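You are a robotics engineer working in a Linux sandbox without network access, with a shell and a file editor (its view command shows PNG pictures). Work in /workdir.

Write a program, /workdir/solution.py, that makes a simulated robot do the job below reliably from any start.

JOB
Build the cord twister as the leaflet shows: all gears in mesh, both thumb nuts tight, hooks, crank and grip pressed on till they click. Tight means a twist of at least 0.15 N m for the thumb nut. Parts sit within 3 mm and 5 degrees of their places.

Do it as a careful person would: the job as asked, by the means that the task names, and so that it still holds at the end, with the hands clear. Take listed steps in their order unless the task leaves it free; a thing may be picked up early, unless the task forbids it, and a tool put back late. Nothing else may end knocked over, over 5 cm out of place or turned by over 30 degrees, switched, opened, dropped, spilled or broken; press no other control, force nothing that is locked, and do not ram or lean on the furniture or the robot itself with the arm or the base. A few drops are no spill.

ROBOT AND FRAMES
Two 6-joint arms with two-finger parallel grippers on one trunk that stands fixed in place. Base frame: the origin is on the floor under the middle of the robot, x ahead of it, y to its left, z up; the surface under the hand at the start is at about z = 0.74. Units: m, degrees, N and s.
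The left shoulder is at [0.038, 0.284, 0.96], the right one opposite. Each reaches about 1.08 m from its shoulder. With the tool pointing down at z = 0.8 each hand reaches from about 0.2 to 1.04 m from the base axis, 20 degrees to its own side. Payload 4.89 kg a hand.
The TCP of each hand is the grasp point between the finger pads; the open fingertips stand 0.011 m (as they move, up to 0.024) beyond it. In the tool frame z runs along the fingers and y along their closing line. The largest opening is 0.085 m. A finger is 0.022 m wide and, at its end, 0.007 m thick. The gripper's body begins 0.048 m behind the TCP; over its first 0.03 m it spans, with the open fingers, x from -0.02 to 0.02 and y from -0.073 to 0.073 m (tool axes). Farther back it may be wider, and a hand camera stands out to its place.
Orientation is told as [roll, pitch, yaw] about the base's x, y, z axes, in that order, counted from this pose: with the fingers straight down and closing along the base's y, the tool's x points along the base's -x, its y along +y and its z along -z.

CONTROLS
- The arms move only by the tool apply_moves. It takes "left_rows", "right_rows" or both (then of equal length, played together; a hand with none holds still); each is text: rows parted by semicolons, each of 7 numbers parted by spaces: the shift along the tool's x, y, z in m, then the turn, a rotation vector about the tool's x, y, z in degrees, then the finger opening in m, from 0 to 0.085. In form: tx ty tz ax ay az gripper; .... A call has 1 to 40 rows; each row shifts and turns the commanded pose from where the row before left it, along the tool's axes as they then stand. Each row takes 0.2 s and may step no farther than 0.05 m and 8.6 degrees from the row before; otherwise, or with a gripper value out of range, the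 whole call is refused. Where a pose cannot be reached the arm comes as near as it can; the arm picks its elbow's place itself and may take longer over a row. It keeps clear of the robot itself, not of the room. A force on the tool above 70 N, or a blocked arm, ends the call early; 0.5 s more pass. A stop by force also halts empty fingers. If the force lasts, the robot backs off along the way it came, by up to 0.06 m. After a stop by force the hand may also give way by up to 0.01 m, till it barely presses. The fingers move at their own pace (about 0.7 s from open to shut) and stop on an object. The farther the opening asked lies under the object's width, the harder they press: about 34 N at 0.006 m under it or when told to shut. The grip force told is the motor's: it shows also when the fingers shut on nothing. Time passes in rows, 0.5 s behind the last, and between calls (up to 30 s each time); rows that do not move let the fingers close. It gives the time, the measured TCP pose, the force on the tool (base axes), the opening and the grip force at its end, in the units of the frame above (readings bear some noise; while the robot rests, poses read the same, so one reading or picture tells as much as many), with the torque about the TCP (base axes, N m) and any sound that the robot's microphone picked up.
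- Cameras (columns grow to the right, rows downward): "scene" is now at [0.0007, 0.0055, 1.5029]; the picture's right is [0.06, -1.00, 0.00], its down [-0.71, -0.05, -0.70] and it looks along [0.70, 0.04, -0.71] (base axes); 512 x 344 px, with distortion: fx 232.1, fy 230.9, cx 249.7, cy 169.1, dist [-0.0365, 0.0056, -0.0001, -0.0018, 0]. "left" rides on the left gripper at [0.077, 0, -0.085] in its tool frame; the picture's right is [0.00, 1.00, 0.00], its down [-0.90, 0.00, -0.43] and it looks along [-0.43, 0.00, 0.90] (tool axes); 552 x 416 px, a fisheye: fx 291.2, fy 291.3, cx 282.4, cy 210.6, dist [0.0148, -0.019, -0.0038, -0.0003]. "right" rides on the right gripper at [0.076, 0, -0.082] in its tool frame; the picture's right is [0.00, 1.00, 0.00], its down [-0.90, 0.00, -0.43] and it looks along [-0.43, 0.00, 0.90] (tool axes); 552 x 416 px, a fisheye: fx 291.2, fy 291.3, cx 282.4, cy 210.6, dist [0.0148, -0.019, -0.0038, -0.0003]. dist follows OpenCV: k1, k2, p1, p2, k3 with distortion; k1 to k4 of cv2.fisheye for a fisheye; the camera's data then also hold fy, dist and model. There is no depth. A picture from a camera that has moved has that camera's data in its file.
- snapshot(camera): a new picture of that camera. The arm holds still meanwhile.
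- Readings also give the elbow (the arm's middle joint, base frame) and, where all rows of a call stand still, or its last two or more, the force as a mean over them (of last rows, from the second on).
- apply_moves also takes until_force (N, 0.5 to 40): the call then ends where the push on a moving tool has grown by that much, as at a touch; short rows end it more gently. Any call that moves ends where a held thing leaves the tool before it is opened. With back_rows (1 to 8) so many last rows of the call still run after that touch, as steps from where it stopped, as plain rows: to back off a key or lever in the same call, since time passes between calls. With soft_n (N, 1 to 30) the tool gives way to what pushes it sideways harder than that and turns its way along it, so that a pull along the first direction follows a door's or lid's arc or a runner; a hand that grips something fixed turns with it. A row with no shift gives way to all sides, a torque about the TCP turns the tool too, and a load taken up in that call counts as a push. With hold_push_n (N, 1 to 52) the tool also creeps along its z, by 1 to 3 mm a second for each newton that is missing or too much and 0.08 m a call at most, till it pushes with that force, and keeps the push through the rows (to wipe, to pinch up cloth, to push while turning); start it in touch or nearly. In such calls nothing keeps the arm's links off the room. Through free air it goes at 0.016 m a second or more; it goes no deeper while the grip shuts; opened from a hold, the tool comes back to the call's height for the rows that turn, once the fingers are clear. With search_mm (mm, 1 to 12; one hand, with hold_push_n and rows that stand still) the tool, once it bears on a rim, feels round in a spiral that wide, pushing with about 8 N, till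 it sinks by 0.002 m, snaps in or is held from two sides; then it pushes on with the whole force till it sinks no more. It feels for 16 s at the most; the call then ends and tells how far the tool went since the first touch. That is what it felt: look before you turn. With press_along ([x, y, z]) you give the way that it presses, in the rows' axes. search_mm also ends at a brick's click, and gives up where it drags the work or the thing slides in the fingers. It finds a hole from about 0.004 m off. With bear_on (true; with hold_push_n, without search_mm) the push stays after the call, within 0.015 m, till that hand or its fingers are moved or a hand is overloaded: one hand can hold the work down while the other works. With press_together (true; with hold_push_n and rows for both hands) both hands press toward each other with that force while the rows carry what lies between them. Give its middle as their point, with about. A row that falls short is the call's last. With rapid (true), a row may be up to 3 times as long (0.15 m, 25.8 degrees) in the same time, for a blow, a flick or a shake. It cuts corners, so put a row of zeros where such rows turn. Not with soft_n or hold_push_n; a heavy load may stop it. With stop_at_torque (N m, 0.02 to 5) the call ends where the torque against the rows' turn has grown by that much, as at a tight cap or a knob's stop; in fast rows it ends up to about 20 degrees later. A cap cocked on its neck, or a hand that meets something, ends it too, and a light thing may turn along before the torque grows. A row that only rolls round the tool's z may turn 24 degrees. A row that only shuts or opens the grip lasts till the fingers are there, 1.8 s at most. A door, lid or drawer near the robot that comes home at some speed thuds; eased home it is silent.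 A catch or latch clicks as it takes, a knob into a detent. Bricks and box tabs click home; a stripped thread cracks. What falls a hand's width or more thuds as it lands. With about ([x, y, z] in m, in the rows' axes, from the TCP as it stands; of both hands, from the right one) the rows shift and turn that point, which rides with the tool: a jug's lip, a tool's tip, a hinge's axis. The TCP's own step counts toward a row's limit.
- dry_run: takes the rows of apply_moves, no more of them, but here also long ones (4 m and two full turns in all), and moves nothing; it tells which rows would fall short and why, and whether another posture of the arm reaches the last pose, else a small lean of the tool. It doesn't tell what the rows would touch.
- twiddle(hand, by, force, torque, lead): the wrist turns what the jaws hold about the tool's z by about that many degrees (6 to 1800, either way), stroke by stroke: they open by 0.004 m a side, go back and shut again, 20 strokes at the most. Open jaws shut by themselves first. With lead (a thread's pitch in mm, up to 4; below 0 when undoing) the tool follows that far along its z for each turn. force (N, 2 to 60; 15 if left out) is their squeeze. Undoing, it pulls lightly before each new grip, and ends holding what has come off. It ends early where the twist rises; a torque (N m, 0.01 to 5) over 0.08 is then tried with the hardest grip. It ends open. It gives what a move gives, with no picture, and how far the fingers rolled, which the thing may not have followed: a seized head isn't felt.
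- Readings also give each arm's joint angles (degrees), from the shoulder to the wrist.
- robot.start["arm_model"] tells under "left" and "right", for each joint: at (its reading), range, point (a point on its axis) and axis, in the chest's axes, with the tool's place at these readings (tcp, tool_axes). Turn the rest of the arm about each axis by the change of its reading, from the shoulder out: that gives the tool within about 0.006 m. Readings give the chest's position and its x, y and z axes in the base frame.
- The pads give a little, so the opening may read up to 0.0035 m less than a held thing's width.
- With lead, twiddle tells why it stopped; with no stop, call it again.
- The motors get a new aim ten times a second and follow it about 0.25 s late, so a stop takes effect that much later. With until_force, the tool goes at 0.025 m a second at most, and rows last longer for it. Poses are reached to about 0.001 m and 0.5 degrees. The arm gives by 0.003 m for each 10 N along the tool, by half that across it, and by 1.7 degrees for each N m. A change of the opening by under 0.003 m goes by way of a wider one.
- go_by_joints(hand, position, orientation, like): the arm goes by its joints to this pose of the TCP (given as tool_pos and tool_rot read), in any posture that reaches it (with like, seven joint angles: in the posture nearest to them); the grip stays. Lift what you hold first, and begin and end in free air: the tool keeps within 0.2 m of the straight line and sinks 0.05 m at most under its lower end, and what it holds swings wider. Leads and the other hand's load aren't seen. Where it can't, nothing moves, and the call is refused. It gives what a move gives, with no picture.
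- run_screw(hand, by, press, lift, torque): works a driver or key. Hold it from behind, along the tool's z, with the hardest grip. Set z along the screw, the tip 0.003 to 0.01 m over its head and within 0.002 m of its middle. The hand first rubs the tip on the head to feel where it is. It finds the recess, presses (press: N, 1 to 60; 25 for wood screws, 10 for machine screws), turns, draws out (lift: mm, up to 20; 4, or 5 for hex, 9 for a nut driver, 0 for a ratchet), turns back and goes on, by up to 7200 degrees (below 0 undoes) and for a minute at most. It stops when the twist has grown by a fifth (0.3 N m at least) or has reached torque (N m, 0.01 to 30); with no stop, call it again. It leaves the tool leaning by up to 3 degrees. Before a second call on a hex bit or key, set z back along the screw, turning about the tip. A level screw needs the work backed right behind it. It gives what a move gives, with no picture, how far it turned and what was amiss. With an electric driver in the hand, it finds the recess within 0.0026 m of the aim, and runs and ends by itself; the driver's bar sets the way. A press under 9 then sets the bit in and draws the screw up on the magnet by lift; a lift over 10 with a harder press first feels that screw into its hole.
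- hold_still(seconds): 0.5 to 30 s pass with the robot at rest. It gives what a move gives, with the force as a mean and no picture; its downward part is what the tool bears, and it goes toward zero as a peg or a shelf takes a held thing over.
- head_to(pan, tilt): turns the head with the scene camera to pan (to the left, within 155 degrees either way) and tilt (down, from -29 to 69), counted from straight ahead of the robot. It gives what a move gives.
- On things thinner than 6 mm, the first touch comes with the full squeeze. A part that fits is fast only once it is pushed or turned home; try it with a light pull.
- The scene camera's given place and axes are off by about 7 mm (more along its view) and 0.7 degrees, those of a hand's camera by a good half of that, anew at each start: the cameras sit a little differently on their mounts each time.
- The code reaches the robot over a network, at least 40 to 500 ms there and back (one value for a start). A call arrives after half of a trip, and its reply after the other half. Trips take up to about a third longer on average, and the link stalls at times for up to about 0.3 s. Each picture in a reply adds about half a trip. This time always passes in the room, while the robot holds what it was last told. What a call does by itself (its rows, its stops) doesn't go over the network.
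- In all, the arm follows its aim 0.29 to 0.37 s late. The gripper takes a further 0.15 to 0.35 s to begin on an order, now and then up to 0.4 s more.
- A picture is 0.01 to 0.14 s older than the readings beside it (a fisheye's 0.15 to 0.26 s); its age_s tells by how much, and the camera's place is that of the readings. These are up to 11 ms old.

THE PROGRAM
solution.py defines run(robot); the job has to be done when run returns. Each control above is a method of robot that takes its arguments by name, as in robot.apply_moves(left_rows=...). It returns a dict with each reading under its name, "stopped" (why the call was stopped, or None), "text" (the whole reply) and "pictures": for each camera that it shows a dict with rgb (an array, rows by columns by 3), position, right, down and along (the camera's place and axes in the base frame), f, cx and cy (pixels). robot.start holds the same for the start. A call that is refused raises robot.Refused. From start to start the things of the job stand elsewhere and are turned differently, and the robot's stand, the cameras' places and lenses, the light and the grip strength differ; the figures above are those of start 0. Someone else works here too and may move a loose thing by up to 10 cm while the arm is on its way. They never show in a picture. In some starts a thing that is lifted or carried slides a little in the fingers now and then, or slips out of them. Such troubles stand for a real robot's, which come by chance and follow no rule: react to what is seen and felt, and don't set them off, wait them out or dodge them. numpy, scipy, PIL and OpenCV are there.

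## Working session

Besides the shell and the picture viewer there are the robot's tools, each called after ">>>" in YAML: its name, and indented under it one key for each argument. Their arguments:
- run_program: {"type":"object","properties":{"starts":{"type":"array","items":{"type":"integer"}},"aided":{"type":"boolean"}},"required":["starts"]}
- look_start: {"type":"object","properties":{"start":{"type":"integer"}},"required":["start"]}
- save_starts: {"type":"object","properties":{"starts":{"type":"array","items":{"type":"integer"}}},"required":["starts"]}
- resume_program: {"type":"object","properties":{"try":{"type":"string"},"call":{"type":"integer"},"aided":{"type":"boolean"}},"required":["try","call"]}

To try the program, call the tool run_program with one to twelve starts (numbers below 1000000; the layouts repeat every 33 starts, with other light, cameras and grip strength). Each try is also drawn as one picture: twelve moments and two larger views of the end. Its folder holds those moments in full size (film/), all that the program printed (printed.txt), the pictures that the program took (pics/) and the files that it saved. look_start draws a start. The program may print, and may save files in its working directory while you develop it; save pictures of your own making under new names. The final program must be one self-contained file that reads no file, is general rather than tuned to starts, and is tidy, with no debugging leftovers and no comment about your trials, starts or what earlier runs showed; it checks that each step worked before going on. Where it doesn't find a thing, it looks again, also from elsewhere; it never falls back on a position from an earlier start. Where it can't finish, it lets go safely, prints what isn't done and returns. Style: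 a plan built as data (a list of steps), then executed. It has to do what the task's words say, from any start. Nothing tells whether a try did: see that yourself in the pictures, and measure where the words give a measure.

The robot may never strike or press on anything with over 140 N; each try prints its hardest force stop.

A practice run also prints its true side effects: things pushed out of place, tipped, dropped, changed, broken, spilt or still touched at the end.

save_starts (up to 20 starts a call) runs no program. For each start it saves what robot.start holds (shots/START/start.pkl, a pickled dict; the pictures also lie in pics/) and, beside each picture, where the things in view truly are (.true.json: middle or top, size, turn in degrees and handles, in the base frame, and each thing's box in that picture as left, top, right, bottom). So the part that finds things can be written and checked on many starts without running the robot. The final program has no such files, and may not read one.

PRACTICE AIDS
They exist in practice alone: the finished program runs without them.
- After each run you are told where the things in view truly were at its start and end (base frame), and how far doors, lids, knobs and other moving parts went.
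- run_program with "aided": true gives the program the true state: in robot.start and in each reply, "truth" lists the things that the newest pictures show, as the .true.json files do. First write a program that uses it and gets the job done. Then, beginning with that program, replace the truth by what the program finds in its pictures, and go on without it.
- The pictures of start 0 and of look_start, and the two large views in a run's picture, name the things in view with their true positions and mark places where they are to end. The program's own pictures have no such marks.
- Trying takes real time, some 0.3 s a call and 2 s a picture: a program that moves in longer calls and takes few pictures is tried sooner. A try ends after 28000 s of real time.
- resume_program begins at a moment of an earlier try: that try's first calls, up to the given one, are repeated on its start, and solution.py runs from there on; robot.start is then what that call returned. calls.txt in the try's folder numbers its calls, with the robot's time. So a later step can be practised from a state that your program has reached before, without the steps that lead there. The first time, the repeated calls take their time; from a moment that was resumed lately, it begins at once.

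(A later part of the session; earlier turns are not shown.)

```bash
cd /workdir; cat parts/60_build.py
```

```text
# ------------------------------------------------------------------ the work

SURVEY_POINTS = [(0.68, 0.46, 0), (0.86, 0.46, 15), (0.86, 0.15, 15), (0.68, 0.15, 0)]
CALIBRATION_VIEWS = [(-110, 0, 0.2), (-45, 25, 0.2), (0, 0, 0.17), (45, -10, 0.24), (110, 10, 0.2)]
CLOSE_VIEWS = [(-120, 14, 0.2), (-40, 14, 0.2), (40, 14, 0.2), (120, 14, 0.2)]
HOVER = 0.05
SEATED = 3 * MM
TRIES = 10


class Builder:
    """Does the steps, one arm at a time, while the other waits at its side."""

    def __init__(self, robot):
        self.robot = robot
        self.arms = [Arm(robot, "left"), Arm(robot, "right")]
        self.bench = Bench(self.arms)
        self.busy, self.load, self.done = self.arms[0], None, []
        self.surveys, self.calibrated, self.stale = 0, False, True

    # ---- moving

    def go(self, *legs, **options):
        """Moves the busy arm. Returns whether it got to the end; a part that has left the hand is trouble."""
        arrived = self.busy.move(*legs, **options)
        if self.load and abs(self.load.arm.width - self.load.grasp.width) > 5 * MM:
            lost, self.load = self.load, None
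            self.bench.lost_near(lost.thing.pose.p, lost.arm.tool.p)
            raise Trouble(f"the {lost.thing.kind.name} slipped from the fingers")
        return arrived

    def travel(self, arm, goal, opening=None):
        """Up, across and down to the goal."""
        if arm is not self.busy:
            self.park()
            self.busy = arm
        level = self.bench.carry_level() + 0.03 * bool(self.load and self.load.turning)
        start, end = (pose.at_level(max(pose.p[2], level)) for pose in (arm.aim, goal))
        rise = [Leg(start, step=0.02, rest=1)] if arm.aim.p[2] < level - 2 * MM else []
        sink = [Leg(end), Leg(goal, step=0.015)] if goal.p[2] < level - 2 * MM else []
        if not self.go(*rise, Leg(end, opening), *sink):
            raise Trouble(f"the {arm.hand} arm was stopped on its way")
        arm.set_aim(goal)

    def park(self):
        self.travel(self.busy, Pose((0.55, 0.5 * self.busy.side, TABLE + 0.26), TOOL_DOWN))

    # ---- looking

    def arms_in_turn(self):
        return sorted(self.arms, key=lambda arm: arm is not self.busy)

    def look_from(self, arm, poses):
        """A picture from each of the poses, or from as near to it as the arm gets at a safe height."""
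        views = []
        for pose in poses:
            pose = arm.drawn_in(pose.at_level(max(pose.p[2], self.bench.carry_level())))
            if views:
                self.go(Leg(pose, rest=2))
            else:
                self.travel(arm, pose, None if self.load and self.load.arm is arm else WIDE)
            views.append(arm.look())
        return views

    def look_round(self, arm, point, stations):
        """Pictures of a point from several sides. Each station is the tool's twist, its lean and the distance."""
        poses = []
        for yaw, lean, distance in stations:
            axes = tool_axes(arm.azimuth(Pose(point, TOOL_DOWN)) + yaw, lean)
            poses.append(Pose(point - axes @ (arm.mount.p + distance * np.array([-0.25, 0, 0.968])), axes))
        return self.look_from(arm, poses)

    def survey(self):
        """Looks over the whole table with both hands, each time from other points, and notes where things are."""
        bench, views, first = self.bench, {}, not self.calibrated
        yaw, shift = ((0, 0), (25, 0.03), (-25, -0.03))[self.surveys % 3]
        if not self.surveys:
            self.park()
            self.busy = self.arms[1]
        self.surveys += 1
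        for arm in self.arms_in_turn():
            views[arm] = self.look_from(arm, [Pose((x + shift, arm.side * y - 0.04, TABLE + 0.26),
                                                   tool_axes(arm.side * yaw, lean)) for x, y, lean in SURVEY_POINTS])
        every = [view for arm in views for view in views[arm]]
        pose, quality = find_large(every, BASE, [TABLE + SHEET_HEIGHT], footprint(GRID[table_top(every)], 0))
        if quality < 0.4:
            raise Trouble("the base is not seen")
        if first:
            pose = self.calibrate_cameras(pose)
            for arm in views:
                for view in views[arm]:
                    view.remount(arm.mount)
        else:
            pose = min(pose, pose @ Pose.flat(0, 0, 0, 180), key=lambda p: abs(wrap(p.yaw - bench.base.pose.yaw)))
        bench.base = Thing(BASE, pose)
        top = table_top(every)
        bench.table = top | footprint(bench.base.shell(), 0.02) & footprint(GRID[top], 0)
        parts = bench.upright_parts(every)
        bench.loose = [part for part in parts if first or any(part.same_as(known) for known in bench.loose)]
        bench.fallen = [part for part in parts if part not in bench.loose]
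        if not self.load:
            for kind in dict.fromkeys(step.kind for step in bench.steps_left()):
                self.search(kind, every)
            self.stale = False

    def calibrate_cameras(self, base):
        """Finds how each camera sits on its hand, from pictures of the base. Returns the base's pose."""
        every = []
        for arm in self.arms_in_turn():
            views = self.look_round(arm, base.p, CALIBRATION_VIEWS)
            mount, base, quality = calibrate(views, base)
            if quality < FOUND:
                raise Trouble("the pictures of the base do not agree")
            arm.mount = mount
            every += views
        self.calibrated = True
        return facing_pins(every, base)

    def search(self, kind, views):
        """Looks closely at the parts that have turned up in new places, then for those still missing."""
        bench, unsure = self.bench, []
        for part in [part for part in bench.fallen if part.kind is kind]:
            bench.forget(part)
            if not self.inspect(kind, part.pose):
                unsure.append(part)
        if bench.missing(kind):
            views = [view.without(bench.lookalikes(kind)) for view in views]
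            for place in likely_places(views, kind, bench.odds * (depth_in(bench.table) > -6 * MM)):
                if bench.missing(kind):
                    self.inspect(kind, place)
        bench.loose += unsure[:bench.missing(kind)]

    def inspect(self, kind, near):
        """Finds out from all sides whether a part of this kind is near a place, and how it lies."""
        bench, swing = self.bench, 20 * (self.surveys % 3 - 1)
        arm = min(self.arms, key=lambda arm: gap(arm.shoulder, near.p) - 0.05 * (arm is self.busy))
        views = self.look_round(arm, near.p, [(yaw + swing, lean, distance) for yaw, lean, distance in CLOSE_VIEWS])
        floor = TABLE + SHEET_HEIGHT * (depth_in(footprint(bench.base.shell(), 0))[cells(near.p)] > 0.03)
        pose, quality = pose_in_space([view.without(bench.lookalikes(kind)) for view in views], kind, near, floor)
        bench.odds[footprint(near.p[None], 0.025)] *= 0.5
        if quality > FOUND:
            bench.note_part(kind, pose)
        return quality > FOUND

    def see_base(self, view, behind=()):
        """Corrects the base's pose, in the directions that the picture shows."""
        base, behind = self.bench.base, self.bench.bulk() + list(behind)
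        freedom = np.diag([0, 0, 0, 0, 0, 2.0])
        freedom[:2, :2] = base.pose.R[:2, :2] * 3.0 * (base_sides_seen(view, base.pose, behind) >= 25)
        pose, quality = refine([view], BASE, base.pose, freedom, (6, 4, 3, 2), behind)
        if quality < FOUND:
            raise Trouble("the base is not where it was")
        base.pose = pose

    def see_load(self, view):
        """Notes how the part sits in the fingers. Returns the solids that it hides the table with."""
        hold, kind = self.load, self.load.thing.kind
        axes, expected = view.tool.R, view.tool @ hold.as_taken

        def fit(guess, drop, tilt):
            freedom = np.zeros((6, 5))
            freedom[:3, :3] = np.c_[3 * axes[:, 0], 0.5 * axes[:, 1], drop * UP]
            freedom[3:, 3:] = np.c_[tilt * axes[:, 1], 3 * bool(kind.period) * UP]
            return refine([view], kind, guess, freedom, (4, 3, 2, 2))

        pose, quality = fit(expected, *((1.0, 2.0) if kind is PLATE else (0.05, 0.3)))
        if quality < 0.7 or np.linalg.norm(pose.p - expected.p) > 1.5 * MM:
            middle = view.tool((0, 0, finger_length(view.width)))
            across = np.cross(axes[:, 1], middle - view.eye.p)
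            slides = np.outer(np.arange(-10, 10.1, 0.5) * MM, across / np.linalg.norm(across))
            scores = contrast(view, kind, expected, view.project(middle + slides) - view.project(middle))
            slid, slid_quality = fit(expected.shifted(slides[np.argmax(scores)]), 2.0, 5.0)
            if slid_quality > max(0.7, quality - 0.05) and np.linalg.norm(slid.p - expected.p) > 1.5 * MM:
                pose, quality = slid, slid_quality
        if quality > 0.5:
            hold.in_hand = view.tool.inverse() @ pose
        return Thing(kind, view.tool @ hold.in_hand).bulk()

    def see_on_pin(self, view, kind, guess, heights=(0,), behind=()):
        """Fits a part that sits on its pin, turned a little from the guess, at one of the heights above it."""
        middle = guess.p + UP * kind.height / 2
        shifts = view.project(middle + np.outer(heights, UP)) - view.project(middle)
        turns = np.arange(-15, 16, 2) if kind.period and kind is not PLATE else [0]
        scores = np.array([contrast(view, kind, guess @ Pose.flat(0, 0, 0, yaw), shifts, behind) for yaw in turns])
        yaw, height = np.unravel_index(np.argmax(scores), scores.shape)
        freedom = np.diag([0.3, 0.3, 2.0 if len(heights) > 1 else 0, 0, 0, 4.0 * bool(kind.period)])
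        return refine([view], kind, guess @ Pose.flat(0, 0, heights[height], turns[yaw]), freedom, (3, 2), behind)

    def note_fitted(self, step, pose):
        self.bench.fitted[step] = self.bench.base.pose.inverse() @ Pose.flat(*self.bench.seat(step).p, pose.yaw)

    def note_unfitted(self, step):
        self.bench.lost_near(self.bench.seat(step).p)
        del self.bench.fitted[step]

    # ---- taking and leaving

    def sight(self, hold):
        """Corrects the place of the thing that the hand hovers over."""
        thing, kind = hold.thing, hold.thing.kind
        pose, quality = locate(hold.arm.look(), kind.on_table or kind, thing.pose, 10 * MM, None if kind.solids else [0])
        if quality < FOUND:
            self.bench.forget(thing)
            self.bench.lost_near(thing.pose.p)
            raise Trouble(f"the {kind.name} is not where it was")
        moved, thing.pose = gap(pose.p, thing.pose.p), pose
        if moved > 6 * MM or hold.arm.spare_reach(hold.tool().at_level(HIGHEST_WORK)) < 0:
            raise Trouble(f"the {kind.name} has shifted", stale=False)

    def take(self, hold):
        arm, thing, width = hold.arm, hold.thing, hold.grasp.width
        clear = thing.top() + 4 * MM - fingertip_level(hold.tool(), width)
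        self.travel(arm, hold.tool().raised(max(clear, HOVER - thing.kind.tip_height)), width + TAKE_GAP)
        if not hold.turning:
            self.sight(hold)
        tool = hold.tool()
        down = self.go(Leg(tool, step=SLOW, rest=1), until_force=6) or arm.tool.p[2] < tool.p[2] + 2 * MM
        if down:
            self.go(Leg(arm.aim, 0.0, rest=2))
        self.bench.forget(thing)
        if not down or abs(arm.width - width) > 3.5 * MM:
            self.bench.failed_grasps.append(tool)
            self.go(Leg(arm.aim, width + TAKE_GAP, rest=2))
            raise Trouble(f"the fingers did not get {'a hold on' if down else 'down to'} the {thing.kind.name}")
        hold.note_grip()
        self.load = hold

    def let_go(self):
        """Takes the push off the part and opens the fingers. Returns where the part was left."""
        arm, hold = self.busy, self.load
        pose = arm.tool @ hold.in_hand
        self.load = None
        self.go(Leg(arm.aim.at_level(max(arm.aim.p[2], arm.tool.p[2]))))
        self.go(Leg(arm.aim, hold.grasp.width + LEAVE_GAP, rest=2))
        return Pose.flat(*pose.p, pose.yaw)

    def lift_off(self, height):
        self.go(Leg(self.busy.aim.raised(0.012), step=0.006), Leg(self.busy.aim.raised(height), step=0.015, rest=2))

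    def set_down(self, step=None, keep_out=False):
        hold, arm = self.load, self.load.arm
        tool = hold.tool_to_place(self.bench.free_place(hold, step, keep_out))
        self.travel(arm, tool.raised(0.04))
        self.go(Leg(tool.raised(5 * MM), step=SLOW), Leg(tool.raised(-6 * MM), step=CREEP), until_force=4)
        if arm.tool.p[2] > tool.p[2] + 12 * MM:
            raise Trouble(f"the place for the {hold.thing.kind.name} is not free")
        part = Thing(hold.thing.kind, self.let_go().at_level(TABLE))
        self.lift_off(0.03)
        if not hold.turning:
            self.bench.loose.append(part)
        elif not self.inspect(part.kind, part.pose):
            self.bench.lost_near(part.pose.p)
            raise Trouble(f"the {part.kind.name} did not stay where it was set down")

    def stand_up_fallen(self):
        """Takes the fallen parts and sets them down again, till they stand upright on the table."""
        for _ in range(8):
            if not self.bench.fallen:
                return
            part = self.bench.fallen[0]
            self.take(self.best(self.bench.turning_holds(part), part))
            self.set_down()
        raise Trouble("a fallen part does not stay upright")

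    # ---- the steps

    def bring_base_within_reach(self):
        """If a seat is too far for both arms, clears a lane and slides the base along it."""
        bench = self.bench
        shift = bench.needed_shift()
        if shift is None:
            return
        lane = bench.lane(shift)
        for part in bench.in_lane(lane):
            self.take(self.best(bench.holds(part, part.kind.grasps, LEANS), part))
            self.set_down(keep_out=lane)
        hold = self.best(bench.dragging_holds(shift), bench.base)
        self.take(hold)
        try:
            self.go(Leg(self.busy.aim.shifted(shift), step=SLOW, rest=2), until_force=25)
        finally:
            if self.load:
                bench.base.pose = bench.base.pose.shifted((self.let_go().p - hold.thing.pose.p) * (1, 1, 0))
        self.lift_off(HOVER)
        self.see_base(self.busy.look())

    @staticmethod
    def best(holds, thing):
        hold = max(holds, key=lambda hold: hold.merit, default=None)
        if not hold:
            raise Trouble(f"the {thing.kind.name} is out of reach")
        return hold

    def fetch(self, step):
        """Gets a part into a hand that reaches its seat, if need be by way of a place on the table."""
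        for _ in range(4):
            hold, direct = self.bench.choose(step, self.busy)
            self.take(hold)
            if direct:
                return
            self.set_down(step)
        raise Trouble(f"the {step.kind.name} cannot be brought to its seat")

    def line_up(self, step, yaw, offset):
        """Looks at the part in the hand, the base and the mate. Returns the tool's pose with the part seated."""
        view = self.busy.look()
        hidden = self.see_load(view)
        self.see_base(view, hidden)
        if step.mate:
            pose, quality = self.see_on_pin(view, step.mate.kind, self.bench.place(step.mate),
                                            behind=hidden + self.bench.bulk(step.mate) * (step.finish == "click"))
            if quality > 0.5:
                self.note_fitted(step.mate, pose)
        goal = self.bench.goal(step, self.load, yaw, offset)
        if goal.tilt < 170:
            raise Trouble(f"the {step.kind.name} has tipped in the fingers", stale=False)
        return goal

    def press(self, force, **options):
        arm = self.busy
        self.go(Leg(arm.aim, rest=4), hold_push_n=force, **options)
        arm.aim = arm.tool

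    def lower(self, step, goal):
        """Lowers the part onto its pin, feeling for the hole if it stops on top. Returns whether it went home."""
        arm, entry = self.busy, step.entry * MM
        home = THREAD_START if step.finish == "screw" else 0.0
        left = lambda: arm.tool.p[2] - goal.p[2] - home
        arm.snapped = False
        self.go(Leg(goal.raised(entry + 5 * MM), step=SLOW, rest=2))
        self.go(Leg(goal.raised(home - 3 * MM), step=CREEP, rest=1), until_force=9)
        if left() > SEATED and not arm.snapped:
            self.press(10, search_mm=3)
        if step.finish != "click":
            return left() < SEATED
        for force in (13, 18):
            if not arm.snapped and left() < SEATED + MM:
                self.press(force)
        return arm.snapped or left() < SEATED and self.holds_against_a_pull()

    def holds_against_a_pull(self):
        start = self.busy.aim
        fast = not self.go(Leg(start.raised(7 * MM), step=MM), until_force=4)
        if fast:
            self.go(Leg(start, step=CREEP), until_force=9)
        return fast

    def insert(self, step):
        arm, bench = self.busy, self.bench
        yaw = bench.fitting_yaw(step, self.load)
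        for offset in (0, 0, 0.2, -0.2):
            self.travel(arm, bench.lookout(arm, bench.goal(step, self.load, yaw, offset)))
            self.travel(arm, self.line_up(step, yaw, offset).raised((step.entry + 10) * MM))
            if self.lower(step, self.line_up(step, yaw, offset)):
                return
            self.go(Leg(arm.aim.raised(10 * MM), step=SLOW))
        raise Trouble(f"the {step.kind.name} does not go onto its seat")

    def tighten(self, step):
        """Turns the nut that rests on its stud down till it takes the torque."""
        arm, yaw = self.busy, tool_yaw(self.busy.aim.R)
        for _ in range(6):
            arm.set_aim(Pose(self.bench.seat(step).p + UP * (5.5 * MM + finger_length(2 * NUT.radius)), tool_axes(yaw)))
            arm.note(self.robot.twiddle(hand=arm.hand, by=1800, force=15, torque=NUT_TORQUE, lead=THREAD_PITCH))
            stop, arm.aim, arm.opening = arm.reply["stopped"] or "", arm.tool, arm.width
            yaw = tool_yaw(arm.tool.R)
            if "torque asked" in stop:
                return
            if "nothing" in stop:
                self.note_unfitted(step)
                break
            self.see_base(arm.look())
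        raise Trouble("the thumb nut does not get tight")

    def looks_seated(self, step, view):
        heights = [0.0] if step.kind is PLATE else np.arange(-2, step.entry + 2, 1.0) * MM
        pose, quality = self.see_on_pin(view, step.kind, self.bench.place(step), heights)
        seated = quality > 0.5 and pose.p[2] < self.bench.seat(step).p[2] + SEATED
        if seated:
            self.note_fitted(step, pose)
        return seated

    def check_seated(self, step):
        """Looks at the part after the hand has left it, in doubt from all sides. A click is proof enough."""
        view = self.busy.look()
        self.see_base(view)
        if self.looks_seated(step, view) or step.finish == "click":
            return
        if not any(self.looks_seated(step, view) for view in self.look_round(self.busy, self.bench.seat(step).p, CLOSE_VIEWS)):
            if step.finish == "rest":
                self.note_unfitted(step)
            raise Trouble(f"the {step.kind.name} does not sit on its seat")

    def come_back(self, step):
        """Brings open fingers round a part that is on its seat already."""
        part = Thing(step.kind, self.bench.place(step))
        hold = self.best(self.bench.holds(part, step.kind.grasps[:1], [0]), part)
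        self.travel(hold.arm, hold.tool().raised(HOVER), hold.grasp.width + LEAVE_GAP)
        self.see_base(hold.arm.look())
        part.pose = self.bench.place(step)
        self.go(Leg(hold.tool().raised(3 * MM), step=SLOW), until_force=6)

    def fit(self, step):
        if step in self.bench.fitted:
            self.come_back(step)
        else:
            self.bring_base_within_reach()
            self.fetch(step)
            self.insert(step)
            self.note_fitted(step, self.let_go())
        if step.finish == "screw":
            self.tighten(step)
        self.lift_off(0.045)
        self.check_seated(step)
        self.done.append(step)

    def put_away(self):
        if self.load:
            self.set_down()

    def carry_out(self, step):
        """Does a step. After trouble it frees the hand, looks again and starts the step anew."""
        for attempt in range(TRIES):
            try:
                if self.load and self.stale and attempt % 2 == 0:
                    self.survey()
                self.put_away()
                if self.stale:
                    self.survey()
                self.stand_up_fallen()
                self.fit(step)
                return True
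            except (Trouble, self.robot.Refused) as trouble:
                print(f"{step.kind.name}: {trouble}")
                self.stale |= getattr(trouble, "stale", True)
        return False

    def lay_down_here(self):
        if self.load:
            self.go(Leg(self.busy.aim.at_level(TABLE), step=SLOW), until_force=4)
            self.let_go()

    def withdraw(self):
        """Frees the hand, on a free place if it can, and takes the arm away from the work."""
        for action in (self.put_away, self.lay_down_here, self.park):
            try:
                action()
            except (Trouble, self.robot.Refused) as trouble:
                print(trouble)


def run(robot):
    builder = Builder(robot)
    for step in PLAN:
        if not builder.carry_out(step):
            break
    builder.withdraw()
    missing = [step.kind.name for step in PLAN if step not in builder.done]
    print("Not fitted: " + ", ".join(missing) if missing else "The cord twister is built.")
```

```bash
cd /workdir; cat parts/40_arm.py parts/50_bench.py
```

```text
# ------------------------------------------------------------------ the arms

WIDE = 0.085
FAST, SLOW, CREEP = 0.045, 0.004, 0.0015
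HIGHEST_WORK = TABLE + 0.14
LOWEST_FOREARM = TABLE + 0.14
TWIST_LIMIT = 165.0


@dataclass
class Leg:
    """A straight piece of a path: its end, the opening, the longest row, and rows of rest behind it."""
    pose: Pose
    width: float = None
    step: float = FAST
    rest: int = 0


class Arm:
    """One arm with its hand and camera. It keeps track of the commanded pose, the `aim`."""

    def __init__(self, robot, hand):
        self.robot, self.hand = robot, hand
        self.side = 1 if hand == "left" else -1
        self.snapped = False
        self.note(robot.start)
        self.aim, self.opening = self.tool, WIDE
        camera = robot.start["pictures"][hand]
        axes = Rotation.from_matrix(np.array([camera["right"], camera["down"], camera["along"]], float).T)
        self.mount = self.tool.inverse() @ Pose(camera["position"], axes.as_matrix())
        self.view = View(camera, 1.0, self.tool, self.mount, self.width)
        self.grey = table_colour(self.view)
        model = robot.start["arm_model"][hand]
        point, axis = np.array(model["point"]), np.array(model["axis"])
        in_plane = lambda v: np.linalg.norm(v - axis[1] * (v @ axis[1]))
        self.shoulder = point[0] + robot.start["chest position"]
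        self.span = in_plane(point[3] - point[1]) + in_plane(point[4] - point[3])
        self.wrist_offset = (point[6] - point[0]) @ axis[1]
        self.wrist_link = abs((point[6] - point[5]) @ axis[5])
        self.hand_length = abs((point[5] - model["tcp"]) @ axis[6])
        self.radius = next(r for r in np.arange(1.2, 0.5, -MM)
                           if self.reaches(Pose((self.shoulder[0] + r, self.shoulder[1], TABLE), TOOL_DOWN)))

    def note(self, reply):
        self.reply = reply
        angles = Rotation.from_euler("xyz", reply[self.hand + "_tool_rot"], degrees=True)
        self.tool = Pose(reply[self.hand + "_tool_pos"], angles.as_matrix() @ TOOL_DOWN)
        self.width = reply[self.hand + "_width"]
        self.snapped |= any(line.startswith("heard") and "snap" in line for line in reply["text"].splitlines())

    def azimuth(self, pose):
        """The direction in which the arm points when the tool has this pose."""
        wrist = pose.p - pose.R[:, 2] * self.hand_length - self.shoulder
        return bearing(wrist) - math.degrees(math.asin(np.clip(self.wrist_offset / math.hypot(*wrist[:2]), -1, 1)))

    def twist(self, pose):
        """The last joint's angle, near enough."""
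        return wrap(tool_yaw(pose.R) - self.azimuth(pose))

    def forearm_end(self, pose):
        """Where the forearm ends when the tool has this pose: from the shoulder, in the arm's plane."""
        angle = math.radians(self.azimuth(pose))
        across = np.array([-math.sin(angle), math.cos(angle), 0])
        link = np.cross(pose.R[:, 2], across)
        joint = pose.p - pose.R[:, 2] * self.hand_length - link / np.linalg.norm(link) * self.wrist_link - self.shoulder
        return joint - across * (joint @ across)

    def spare_reach(self, pose):
        """How much farther the arm could stretch at this pose."""
        return self.span - np.linalg.norm(self.forearm_end(pose))

    def reaches(self, pose):
        """Whether the tool can stand at this pose, and at all working heights above it."""
        return (self.spare_reach(pose.at_level(HIGHEST_WORK)) > 0.005 and abs(self.twist(pose)) < TWIST_LIMIT
                and self.shoulder[2] + self.forearm_end(pose)[2] > LOWEST_FOREARM)

    def covers(self, points, spare=0.0):
        """Which points the tool can reach while it points straight down."""
        return np.linalg.norm(np.asarray(points)[..., :2] - self.shoulder[:2], axis=-1) < self.radius - spare

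    def yaws_at(self, point):
        """The tool's yaws that the wrist allows at a point."""
        return self.azimuth(Pose(point, TOOL_DOWN)) + np.arange(-150, 151, 10)

    def drawn_in(self, pose, spare=0.015):
        """The pose, moved toward the shoulder as far as it takes to be in reach."""
        for _ in range(3):
            inward = (self.shoulder - pose.p) * (1, 1, 0)
            pose = pose.shifted(max(0.0, spare - self.spare_reach(pose)) * inward / np.linalg.norm(inward))
        return pose

    def way(self, start, leg):
        """Poses along a leg, a row apart and all in reach. The wrist turns the way that its joint allows."""
        yaws = [self.azimuth(pose) + self.twist(pose) for pose in (start, leg.pose)]
        leans = [turn((0, 0, -yaw)) @ pose.R for yaw, pose in zip(yaws, (start, leg.pose))]
        swing = turn_vector(leans[1] @ leans[0].T)
        angle = abs(yaws[1] - yaws[0]) + np.linalg.norm(swing)
        count = max(1, math.ceil(max(np.linalg.norm(leg.pose.p - start.p) / leg.step, angle / 8.4)))
        while True:
            poses = [self.drawn_in(Pose(start.p + share * (leg.pose.p - start.p),
                                        turn((0, 0, yaws[0] + share * (yaws[1] - yaws[0]))) @ turn(share * swing) @ leans[0]),
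                                   0.002) for share in np.arange(1, count + 1) / count]
            if all(np.linalg.norm(a.p - b.p) < 0.0495 for a, b in zip([start] + poses, poses)):
                return poses + poses[-1:] * leg.rest
            count += 1

    def move(self, *legs, **options):
        """Runs along the legs. Returns whether the arm got to their end without a stop."""
        rows, pose = [], self.aim
        for leg in legs:
            self.opening = self.opening if leg.width is None else leg.width
            for following in self.way(pose, leg):
                step, pose = pose.inverse() @ following, following
                rows.append(("%.6f %.6f %.6f %.4f %.4f %.4f %.4f" % (*step.p, *turn_vector(step.R), self.opening), pose))
        for first in range(0, len(rows), 40):
            batch = rows[first:first + 40]
            self.note(self.robot.apply_moves(**{self.hand + "_rows": ";".join(text for text, _ in batch)}, **options))
            if self.reply["stopped"]:
                self.aim = self.nearest_on([self.aim] + [pose for _, pose in batch])
                return False
            self.aim = batch[-1][1]
            if "short" in self.reply["text"]:
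                self.set_aim(self.drawn_in(self.tool))
                return False
        return True

    def nearest_on(self, path):
        """The pose on a path that is nearest to where the tool stands."""
        poses = [Pose(a.p + share * (b.p - a.p), turn(share * turn_vector(b.R @ a.R.T)) @ a.R)
                 for a, b in zip(path, path[1:]) for share in np.linspace(0, 1, 21)]
        return min(poses, key=lambda pose: np.linalg.norm(pose.p - self.tool.p) + 0.03 * np.linalg.norm(pose.R - self.tool.R))

    def set_aim(self, pose):
        """Commands a nearby pose outright, after a call that has shifted the aim by itself."""
        angles = Rotation.from_matrix(pose.R @ TOOL_DOWN).as_euler("xyz", degrees=True)
        try:
            self.note(self.robot.go_by_joints(hand=self.hand, position=pose.p.tolist(), orientation=angles.tolist(),
                                              like=self.reply[self.hand + "_joint angles"]))
            self.aim = pose
        except self.robot.Refused:
            self.aim = self.tool

    def look(self):
        picture = self.robot.snapshot(camera=self.hand)["pictures"][self.hand]
        self.view = View(picture, self.grey, self.tool, self.mount, self.width)
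        return self.view




# ------------------------------------------------------------------ what stands where, and how to get at it

TAKE_GAP, LEAVE_GAP = 14 * MM, 8 * MM
CRAMPED = -10.0
LEANS = range(0, 41, 4)
TURNING_LEANS = (-55, -47, -38, -25, -12, 0, 12, 22, 30, 38)
PAD_SPOTS = list(itertools.product((-7.5, -4, 0, 4, 7.5), (2.5, 5, 8)))


class Trouble(Exception):
    """Something went otherwise than planned. `stale` tells that things may no longer be where they were seen."""

    def __init__(self, text, stale=True):
        super().__init__(text)
        self.stale = stale


@dataclass(eq=False)
class Hold:
    """A way for an arm to hold a thing. `in_hand` and `as_taken` are the thing's pose in the tool's axes."""
    arm: Arm
    thing: Thing
    grasp: Grasp
    yaw: float
    lean: float
    merit: float = 0.0
    in_hand: Pose = None
    as_taken: Pose = None
    turning = False

    def tool(self):
        """The tool's pose for taking the thing. Leaning fingers take it near their lower corner."""
        kind, pose = self.thing.kind, self.thing.pose
        axes = tool_axes(self.yaw + (pose.yaw if self.grasp.yaws else 0), self.lean)
        touch = np.array([7 * MM * min(1, self.lean / 20), 0, finger_length(self.grasp.width)])
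        height = kind.tip_height + (11 * MM - touch[0]) * math.sin(math.radians(self.lean))
        return Pose(pose((self.grasp.spot[0] * MM, self.grasp.spot[1] * MM, height)) - axes @ touch, axes)

    def note_grip(self):
        """The closing fingers have pushed the thing to the middle between them."""
        in_hand = self.arm.tool.inverse() @ self.thing.pose
        off_middle = in_hand(np.array([*self.grasp.spot, 0]) * MM)[1]
        self.in_hand = self.as_taken = in_hand.shifted((0, -off_middle, 0))

    def tool_to_place(self, pose):
        return pose @ self.in_hand.inverse()

    def turned_to(self, point, yaw):
        """The held thing's upright pose at a point, when the tool has this yaw."""
        return Pose.flat(*point, yaw - tool_yaw(self.in_hand.inverse().R))


@dataclass(eq=False)
class TurningHold(Hold):
    """A hold on a fallen part, which the hand turns by changing its lean. Here `in_hand` is an upright frame at the
    level where the part, or else a finger, comes down on the table."""
    taking: Pose = None
    turning = True

    def tool(self):
        return self.taking

    def note_grip(self):
        pass


def closing_ways(thing, grasp):
    """The tool's yaws at which level fingers meet a grasp, each with the thing's pose once they have squared it."""
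    pose = thing.pose
    if grasp.yaws:
        lines = [pose.R @ turn((0, 0, yaw))[:, 1] for yaw in grasp.yaws]
    else:
        lines = [turn((0, 0, bearing(pose.R[:, 2]) + yaw))[:, 1] for yaw in range(0, 360, 30)]
        lines = [line for line in lines if abs(line @ pose.R[:, 2]) < 0.12]
    for line in lines:
        if abs(line[2]) < 0.6:
            yaw, spot = bearing(line) - 90, np.array([*grasp.spot, np.mean(grasp.band)]) * MM
            R = turn(turn((0, 0, yaw))[:, 0] * -math.degrees(math.asin(line[2]))) @ pose.R
            yield yaw, Pose(pose(spot) - R @ spot, R)


def turning_ways(thing, grasp):
    """Tool poses that take a fallen thing, each with the frame that it is set down by and a merit. That is the
    higher the nearer to upright the thing ends, the less it drops and the deeper it lies between the pads."""
    shell, width = thing.kind.shell(), grasp.width
    floor = thing.shell()[:, 2].min()
    for (yaw, pose), lean in itertools.product(closing_ways(thing, grasp), TURNING_LEANS):
        tilt = math.degrees(math.atan2(-pose.R[:, 2] @ turn((0, 0, yaw))[:, 0], pose.R[2, 2]))
        last_lean = np.clip(lean - tilt, TURNING_LEANS[0], TURNING_LEANS[-1])
        axes, last_axes = tool_axes(yaw, lean), tool_axes(yaw, last_lean)
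        below_origin = (shell @ (last_axes @ axes.T @ pose.R)[2]).min()
        for level, (x, depth) in itertools.product(grasp.band, PAD_SPOTS):
            tool = Pose(pose(np.array([*grasp.spot, level]) * MM) - axes @ (x * MM, 0, finger_length(width) - depth * MM), axes)
            if fingertip_level(tool, width) > floor + 1.2 * MM:
                turned = Pose(tool.p, last_axes)
                end = turned @ tool.inverse() @ pose
                drop = max(0.0, end.p[2] + below_origin + MM - fingertip_level(turned, width))
                frame = Pose.flat(*end(thing.kind.middle * (0, 0, 1))[:2], end.p[2] + below_origin - drop, end.yaw)
                merit = (0.8 * min(depth, 11 - abs(x), 0.2 * width / MM) - 0.2 * abs(tilt + last_lean - lean)
                         - 0.8 * drop / MM - 0.02 * (abs(lean) + abs(last_lean)))
                yield merit, tool, turned.inverse() @ frame, yaw, lean


def ease(arm, tool, room):
    """How good a pose of the tool is, by the room round the hand and the wrist's twist."""
    return min(room, 10 * MM) / MM + 10 * min(room / MM - 2, 0) - 0.006 * abs(arm.twist(tool))


class Bench:
    """The table with the base, the parts fitted to it (by step, in its axes), the loose parts that stand upright
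    and those that may have fallen. `odds` tells for each cell how likely a lost part is to be there."""

    def __init__(self, arms):
        self.arms = arms
        self.table = self.base = self.rest = None
        self.loose, self.fallen, self.fitted = [], [], {}
        self.odds = np.ones(GRID.shape[:2])
        self.failed_grasps = []

    def steps_left(self):
        return [step for step in PLAN if step not in self.fitted]

    def place(self, step):
        return self.base.pose @ self.fitted[step]

    def seat(self, step):
        if step.finish == "click" and step.mate in self.fitted:
            spot = np.subtract((*step.spot, step.level), (*step.mate.spot, step.mate.level))
            return self.place(step.mate) @ Pose(spot * MM)
        return self.base.pose @ Pose(np.array([*step.spot, step.level]) * MM)

    def things(self):
        fitted = [Thing(step.kind, self.place(step)) for step in self.fitted]
        return [thing for thing in (self.base, self.rest, *fitted, *self.loose, *self.fallen) if thing]

    def missing(self, kind):
        """How many parts of a kind are still needed but not found."""
        return sum(step.kind is kind for step in self.steps_left()) - sum(part.kind is kind for part in self.loose + self.fallen)

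    def lookalikes(self, kind):
        """Solids that contain the known things which could be taken for a part of this kind."""
        return [solid for thing in self.things() for solid in thing.bulk()
                if thing.kind.tint == kind.tint and kind is not PLATE or (kind, thing.kind) == (SPACER, PLATE)]

    def forget(self, thing):
        for things in (self.loose, self.fallen):
            things[:] = [other for other in things if other is not thing]

    def lost_near(self, *points):
        self.odds = 1 / (1 + (np.minimum(depth_in(footprint(np.array(points), 0)), 0) / 0.1) ** 2)

    def note_part(self, kind, pose):
        """Counts a part that was looked at closely among the upright or the fallen ones."""
        levels = [z for z in (TABLE, TABLE + REST_HEIGHT * (kind is PLATE)) if abs(pose.p[2] - z) < 2.5 * MM]
        if levels and pose.tilt < (1.5 if kind is PLATE else 4):
            self.loose.append(Thing(kind, Pose.flat(*pose.p[:2], levels[0], pose.yaw)))
        else:
            self.fallen.append(Thing(kind, pose))

    def obstacles(self, near, without=None):
        points = np.vstack([thing.shell() for thing in self.things() if not (without and thing.same_as(without))])
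        return np.vstack([points[np.linalg.norm(points - near, axis=1) < 0.25], near - UP])

    def bulk(self, without=None):
        """Solids that contain the fitted parts."""
        return [solid for step in self.fitted if step is not without for solid in Thing(step.kind, self.place(step)).bulk()]

    def sight_of_base(self, arm, tool):
        """How well (0 to 1) a picture from this pose of the tool would fix the base's place."""
        as_seen = arm.view.tool @ tool.inverse()
        return min(1.0, base_sides_seen(arm.view, as_seen @ self.base.pose).min() / 60)

    def lookout(self, arm, tool):
        """A pose at carrying height, as near above this one as a good view of the base allows."""
        poses = [arm.drawn_in(tool.at_level(self.carry_level()).shifted(back * tool.R[:, 0] * (1, 1, 0)), 0.004)
                 for back in np.arange(0, 0.12, 0.02)]
        return max(poses, key=lambda pose: self.sight_of_base(arm, pose))

    def carry_level(self):
        """The TCP's height at which a carried part clears everything."""
        return max([TABLE + 0.053] + [thing.top() for thing in self.things()]) + 0.048

    def upright_parts(self, views):
        """The loose parts that pictures of the whole table show."""
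        kinds, parts = [step.kind for step in self.steps_left()], []
        allowed = (depth_in(self.table) > -6 * MM) & ~footprint(self.base.shell(), 4 * MM)
        if PLATE in kinds:
            pose, quality = find_large(views, PLATE, (TABLE + REST_HEIGHT, TABLE), allowed)
            if quality > FOUND:
                parts.append(Thing(PLATE, pose))
                allowed &= ~footprint(pose(PLATE_BLOCKS[0]), 4 * MM)
                if not self.rest and pose.p[2] > TABLE + REST_HEIGHT / 2:
                    self.rest = Thing(PLATE_REST, pose.at_level(TABLE))
        return parts + find_small(views, {kind: kinds.count(kind) for kind in kinds if kind is not PLATE}, TABLE, allowed)

    def setback(self, tool):
        """What a pose of the tool loses in merit for being like ones at which a grasp has failed."""
        return 8 * sum(gap(failed.p, tool.p) < 8 * MM and np.trace(failed.R.T @ tool.R) > 2.85 for failed in self.failed_grasps)

    def holds(self, thing, grasps, leans):
        """The ways to take a thing, each with the least lean that reaches it."""
        points = self.obstacles(thing.pose.p, thing)
        for arm in self.arms:
            for grasp in grasps:
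                for yaw in grasp.yaws or arm.yaws_at(thing.pose.p):
                    ways = (Hold(arm, thing, grasp, yaw, lean) for lean in leans)
                    hold = next((way for way in ways if arm.reaches(way.tool())), None)
                    if hold:
                        room = clearance(hold.tool(), grasp.width, grasp.width + TAKE_GAP, points)
                        hold.merit = (ease(arm, hold.tool(), room) - self.setback(hold.tool())
                                      - 0.2 * hold.lean - 3 * (grasp is not grasps[0]))
                        hold.in_hand = hold.tool().inverse() @ thing.pose
                        yield hold

    def turning_holds(self, thing):
        """The best ways to take a fallen part so that it can be set down upright, or nearer to that."""
        others, shell, best = self.obstacles(thing.pose.p, thing), thing.shell(), -math.inf
        ways = [(grasp, *way) for grasp in thing.kind.grasps + thing.kind.rim_grasps for way in turning_ways(thing, grasp)]
        for grasp, merit, tool, in_hand, yaw, lean in sorted(ways, key=lambda way: -way[1]):
            arms = [arm for arm in self.arms if merit + 10 > best and arm.reaches(tool)]
            if arms:
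                points = np.vstack([others, shell[np.abs((shell - tool.p) @ tool.R[:, 1]) > grasp.width / 2 + 3 * MM]])
                room = min(clearance(tool.raised(z), grasp.width, grasp.width + TAKE_GAP, points) for z in (0, 0.01, 0.02))
                for arm in arms:
                    worth = merit + ease(arm, tool, room) - self.setback(tool) - 3 * (grasp is not thing.kind.grasps[0])
                    best = max(best, worth)
                    yield TurningHold(arm, thing, grasp, yaw, lean, worth, in_hand, taking=tool)

    def direct_holds(self, step, thing):
        """The upright holds with which a thing can go straight to its seat."""
        for hold in self.holds(thing, thing.kind.grasps[:1], [0]):
            tool = hold.tool_to_place(self.seat(step))
            if hold.arm.reaches(tool) if hold.grasp.yaws else hold.arm.covers(tool.p):
                yield hold

    def choose(self, step, busy):
        """The best hold on a part for a step, and whether it takes the part straight to its seat."""
        parts = [thing for thing in self.loose if thing.kind is step.kind]
        worth = lambda hold: hold.merit + (hold.arm is busy) - 5 * gap(hold.thing.pose.p, self.seat(step).p)
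        direct = [hold for part in parts for hold in self.direct_holds(step, part)]
        if direct and max(hold.merit for hold in direct) > CRAMPED:
            return max(direct, key=worth), True
        others = [hold for part in parts for hold in self.holds(part, step.kind.grasps, LEANS)]
        if not others:
            raise Trouble(f"no {step.kind.name} is seen within reach")
        best = max(others + direct, key=lambda hold: worth(hold) + 5 * (hold in direct))
        if best.merit < CRAMPED:
            best = max([best, *self.turning_holds(best.thing)], key=lambda hold: hold.merit)
        return best, best in direct

    def placings(self, hold, point, yaws, opening):
        """The held thing's upright poses at a point, for those of the tool's yaws that reach, each with its merit."""
        points = self.obstacles(point)
        for yaw in yaws:
            pose = hold.turned_to(point, yaw)
            tool = hold.tool_to_place(pose)
            if hold.arm.reaches(tool):
                yield pose, ease(hold.arm, tool, clearance(tool, hold.grasp.width, opening, points))

    def fitting_yaw(self, step, hold):
        """The tool's yaw at the seat: the fingers have room, and the camera sees the mate and the base."""
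        seat = self.seat(step)
        if hold.grasp.yaws:
            return tool_yaw(hold.tool_to_place(seat).R)

        def worth(option):
            tool = hold.tool_to_place(option[0])
            to_mate = self.place(step.mate).p - seat.p if step.mate else -tool.R[:, 0]
            facing = math.cos(math.radians(bearing(tool.R[:, 0]) - bearing(to_mate)))
            return option[1] + 3 * facing + 2 * self.sight_of_base(hold.arm, tool.raised((step.entry + 10) * MM))

        options = list(self.placings(hold, seat.p, hold.arm.yaws_at(seat.p), hold.grasp.width + LEAVE_GAP))
        if not options:
            raise Trouble(f"the seat of the {step.kind.name} is out of reach", stale=False)
        return tool_yaw(hold.tool_to_place(max(options, key=worth)[0]).R)

    def goal(self, step, hold, yaw, offset=0.0):
        """The tool's pose with the held part on its seat. A gear is turned into mesh, and then by `offset` teeth."""
        seat, period = self.seat(step), step.kind.period
        pose = seat if hold.grasp.yaws else hold.turned_to(seat.p, yaw)
        if step.mate and period:
            mate = self.place(step.mate)
            line = bearing(seat.p - mate.p)
            in_mesh = line + 180 - period * (0.5 - offset - (line - mate.yaw) / step.mate.kind.period)
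            pose = pose @ Pose.flat(0, 0, 0, wrap(in_mesh - pose.yaw, period))
        return hold.tool_to_place(pose)

    def free_place(self, hold, step=None, keep_out=False):
        """A pose on the table for the held thing, if possible one from which it can go straight to a step's seat."""
        kind, arm = hold.thing.kind, hold.arm
        taken = np.any([footprint(thing.shell(), 0) for thing in self.things()], 0) | keep_out
        room = depth_in(self.table & ~taken)
        spots = on_plane(GRID[::5, ::5].reshape(-1, 2), TABLE)
        spots = spots[arm.covers(spots, 0.02) & (room[cells(spots)] > 0.01)]
        aim = self.seat(step).p if step else arm.tool.p
        takers = [other for other in self.arms if step and other.covers(aim)] or [arm]
        spare, enough = (0.15, 0.07) if hold.turning else (0.02, 0.04)
        handy = np.any([other.covers(spots, spare) for other in takers], 0)
        turns = np.arange(0, 360, 15) if hold.grasp.yaws else [0]
        rim = kind.shell()[cv2.convexHull(kind.shell()[:, :2].astype(np.float32), returnPoints=False)[:, 0]]
        rim = np.vstack([rim * share for share in (0, 0.33, 0.67, 1)])
        margin = np.array([room[cells(spots[:, None] + Pose.flat(0, 0, 0, yaw)(rim))].min(1) for yaw in turns])
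        worth = np.minimum(margin, enough) - 0.05 * np.linalg.norm(spots - aim, axis=1) + 0.1 * handy - (margin < 5 * MM)
        fallback = None
        for k in np.argsort(-worth, axis=None)[:400]:
            which, spot = np.unravel_index(k, worth.shape)
            turned = hold.tool_to_place(Pose.flat(*spots[spot], turns[which]))
            yaws = [tool_yaw(turned.R)] if hold.grasp.yaws else arm.yaws_at(spots[spot])[::2]
            options = self.placings(hold, spots[spot], yaws, hold.grasp.width + LEAVE_GAP)
            pose, merit = max(options, key=lambda option: option[1], default=(None, -99))
            if merit > 2 and margin[which, spot] >= 5 * MM:
                fallback = fallback or pose
                if not step or any(way.merit > 2 for way in self.direct_holds(step, Thing(kind, pose))):
                    return pose
        if not fallback:
            raise Trouble(f"there is no free place for the {kind.name}")
        return fallback

    def lane(self, shift):
        """The cells that the base sweeps when it is shifted."""
        return footprint(np.vstack([self.base.shell(), self.base.shell() + shift]), 12 * MM)

    def dragging_holds(self, shift):
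        """The ways to slide the base: by two of its pins or by a fitted part, the nearer to its middle the better."""
        for thing in [self.base] + [Thing(step.kind, self.place(step)) for step in self.fitted if step.finish == "rest"]:
            for hold in self.holds(thing, thing.kind.grasps, [0]):
                hold.merit -= 0.1 * gap(hold.tool().p, self.base.pose.p) / MM
                if hold.arm.reaches(hold.tool().shifted(shift)):
                    yield hold

    def in_lane(self, lane):
        return [thing for thing in (self.rest, *self.loose) if thing and lane[cells(thing.shell())].any()]

    def needed_shift(self):
        """None if all the seats are in reach; else the shift of the base that brings them there at the least effort."""
        steps = self.steps_left()
        seats = np.array([self.seat(step).p for step in steps])
        if np.any([arm.covers(seats, (1.5 if self.fitted else 8) * MM) for arm in self.arms], 0).all():
            return None
        shifts = on_plane(np.stack(np.meshgrid(*[np.arange(-0.2, 0.2, 0.01)] * 2), -1).reshape(-1, 2), 0)
        covered = np.array([arm.covers(seats + shifts[:, None], 14 * MM) for arm in self.arms])
        effort = np.linalg.norm(shifts, axis=1)
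        for part in self.loose:
            its_seats = covered[:, :, [step.kind is part.kind for step in steps]]
            takers = np.array([arm.covers(part.pose.p) for arm in self.arms])
            effort += 0.008 * (1 - its_seats[takers].any(0).mean(1))
        on_table = depth_in(self.table)[cells(self.base.shell()[::10] + shifts[:, None])].min(1) > 0
        options = []
        for k in sorted(np.flatnonzero(covered.any(0).all(1) & on_table), key=effort.__getitem__)[:150]:
            in_the_way = self.in_lane(self.lane(shifts[k]))
            if self.rest not in in_the_way:
                options.append((effort[k] + sum(0.1 if t.kind is PLATE else 0.02 for t in in_the_way), k))
        if not options:
            raise Trouble("the base cannot be brought within reach")
        return shifts[min(options)[1]]
```

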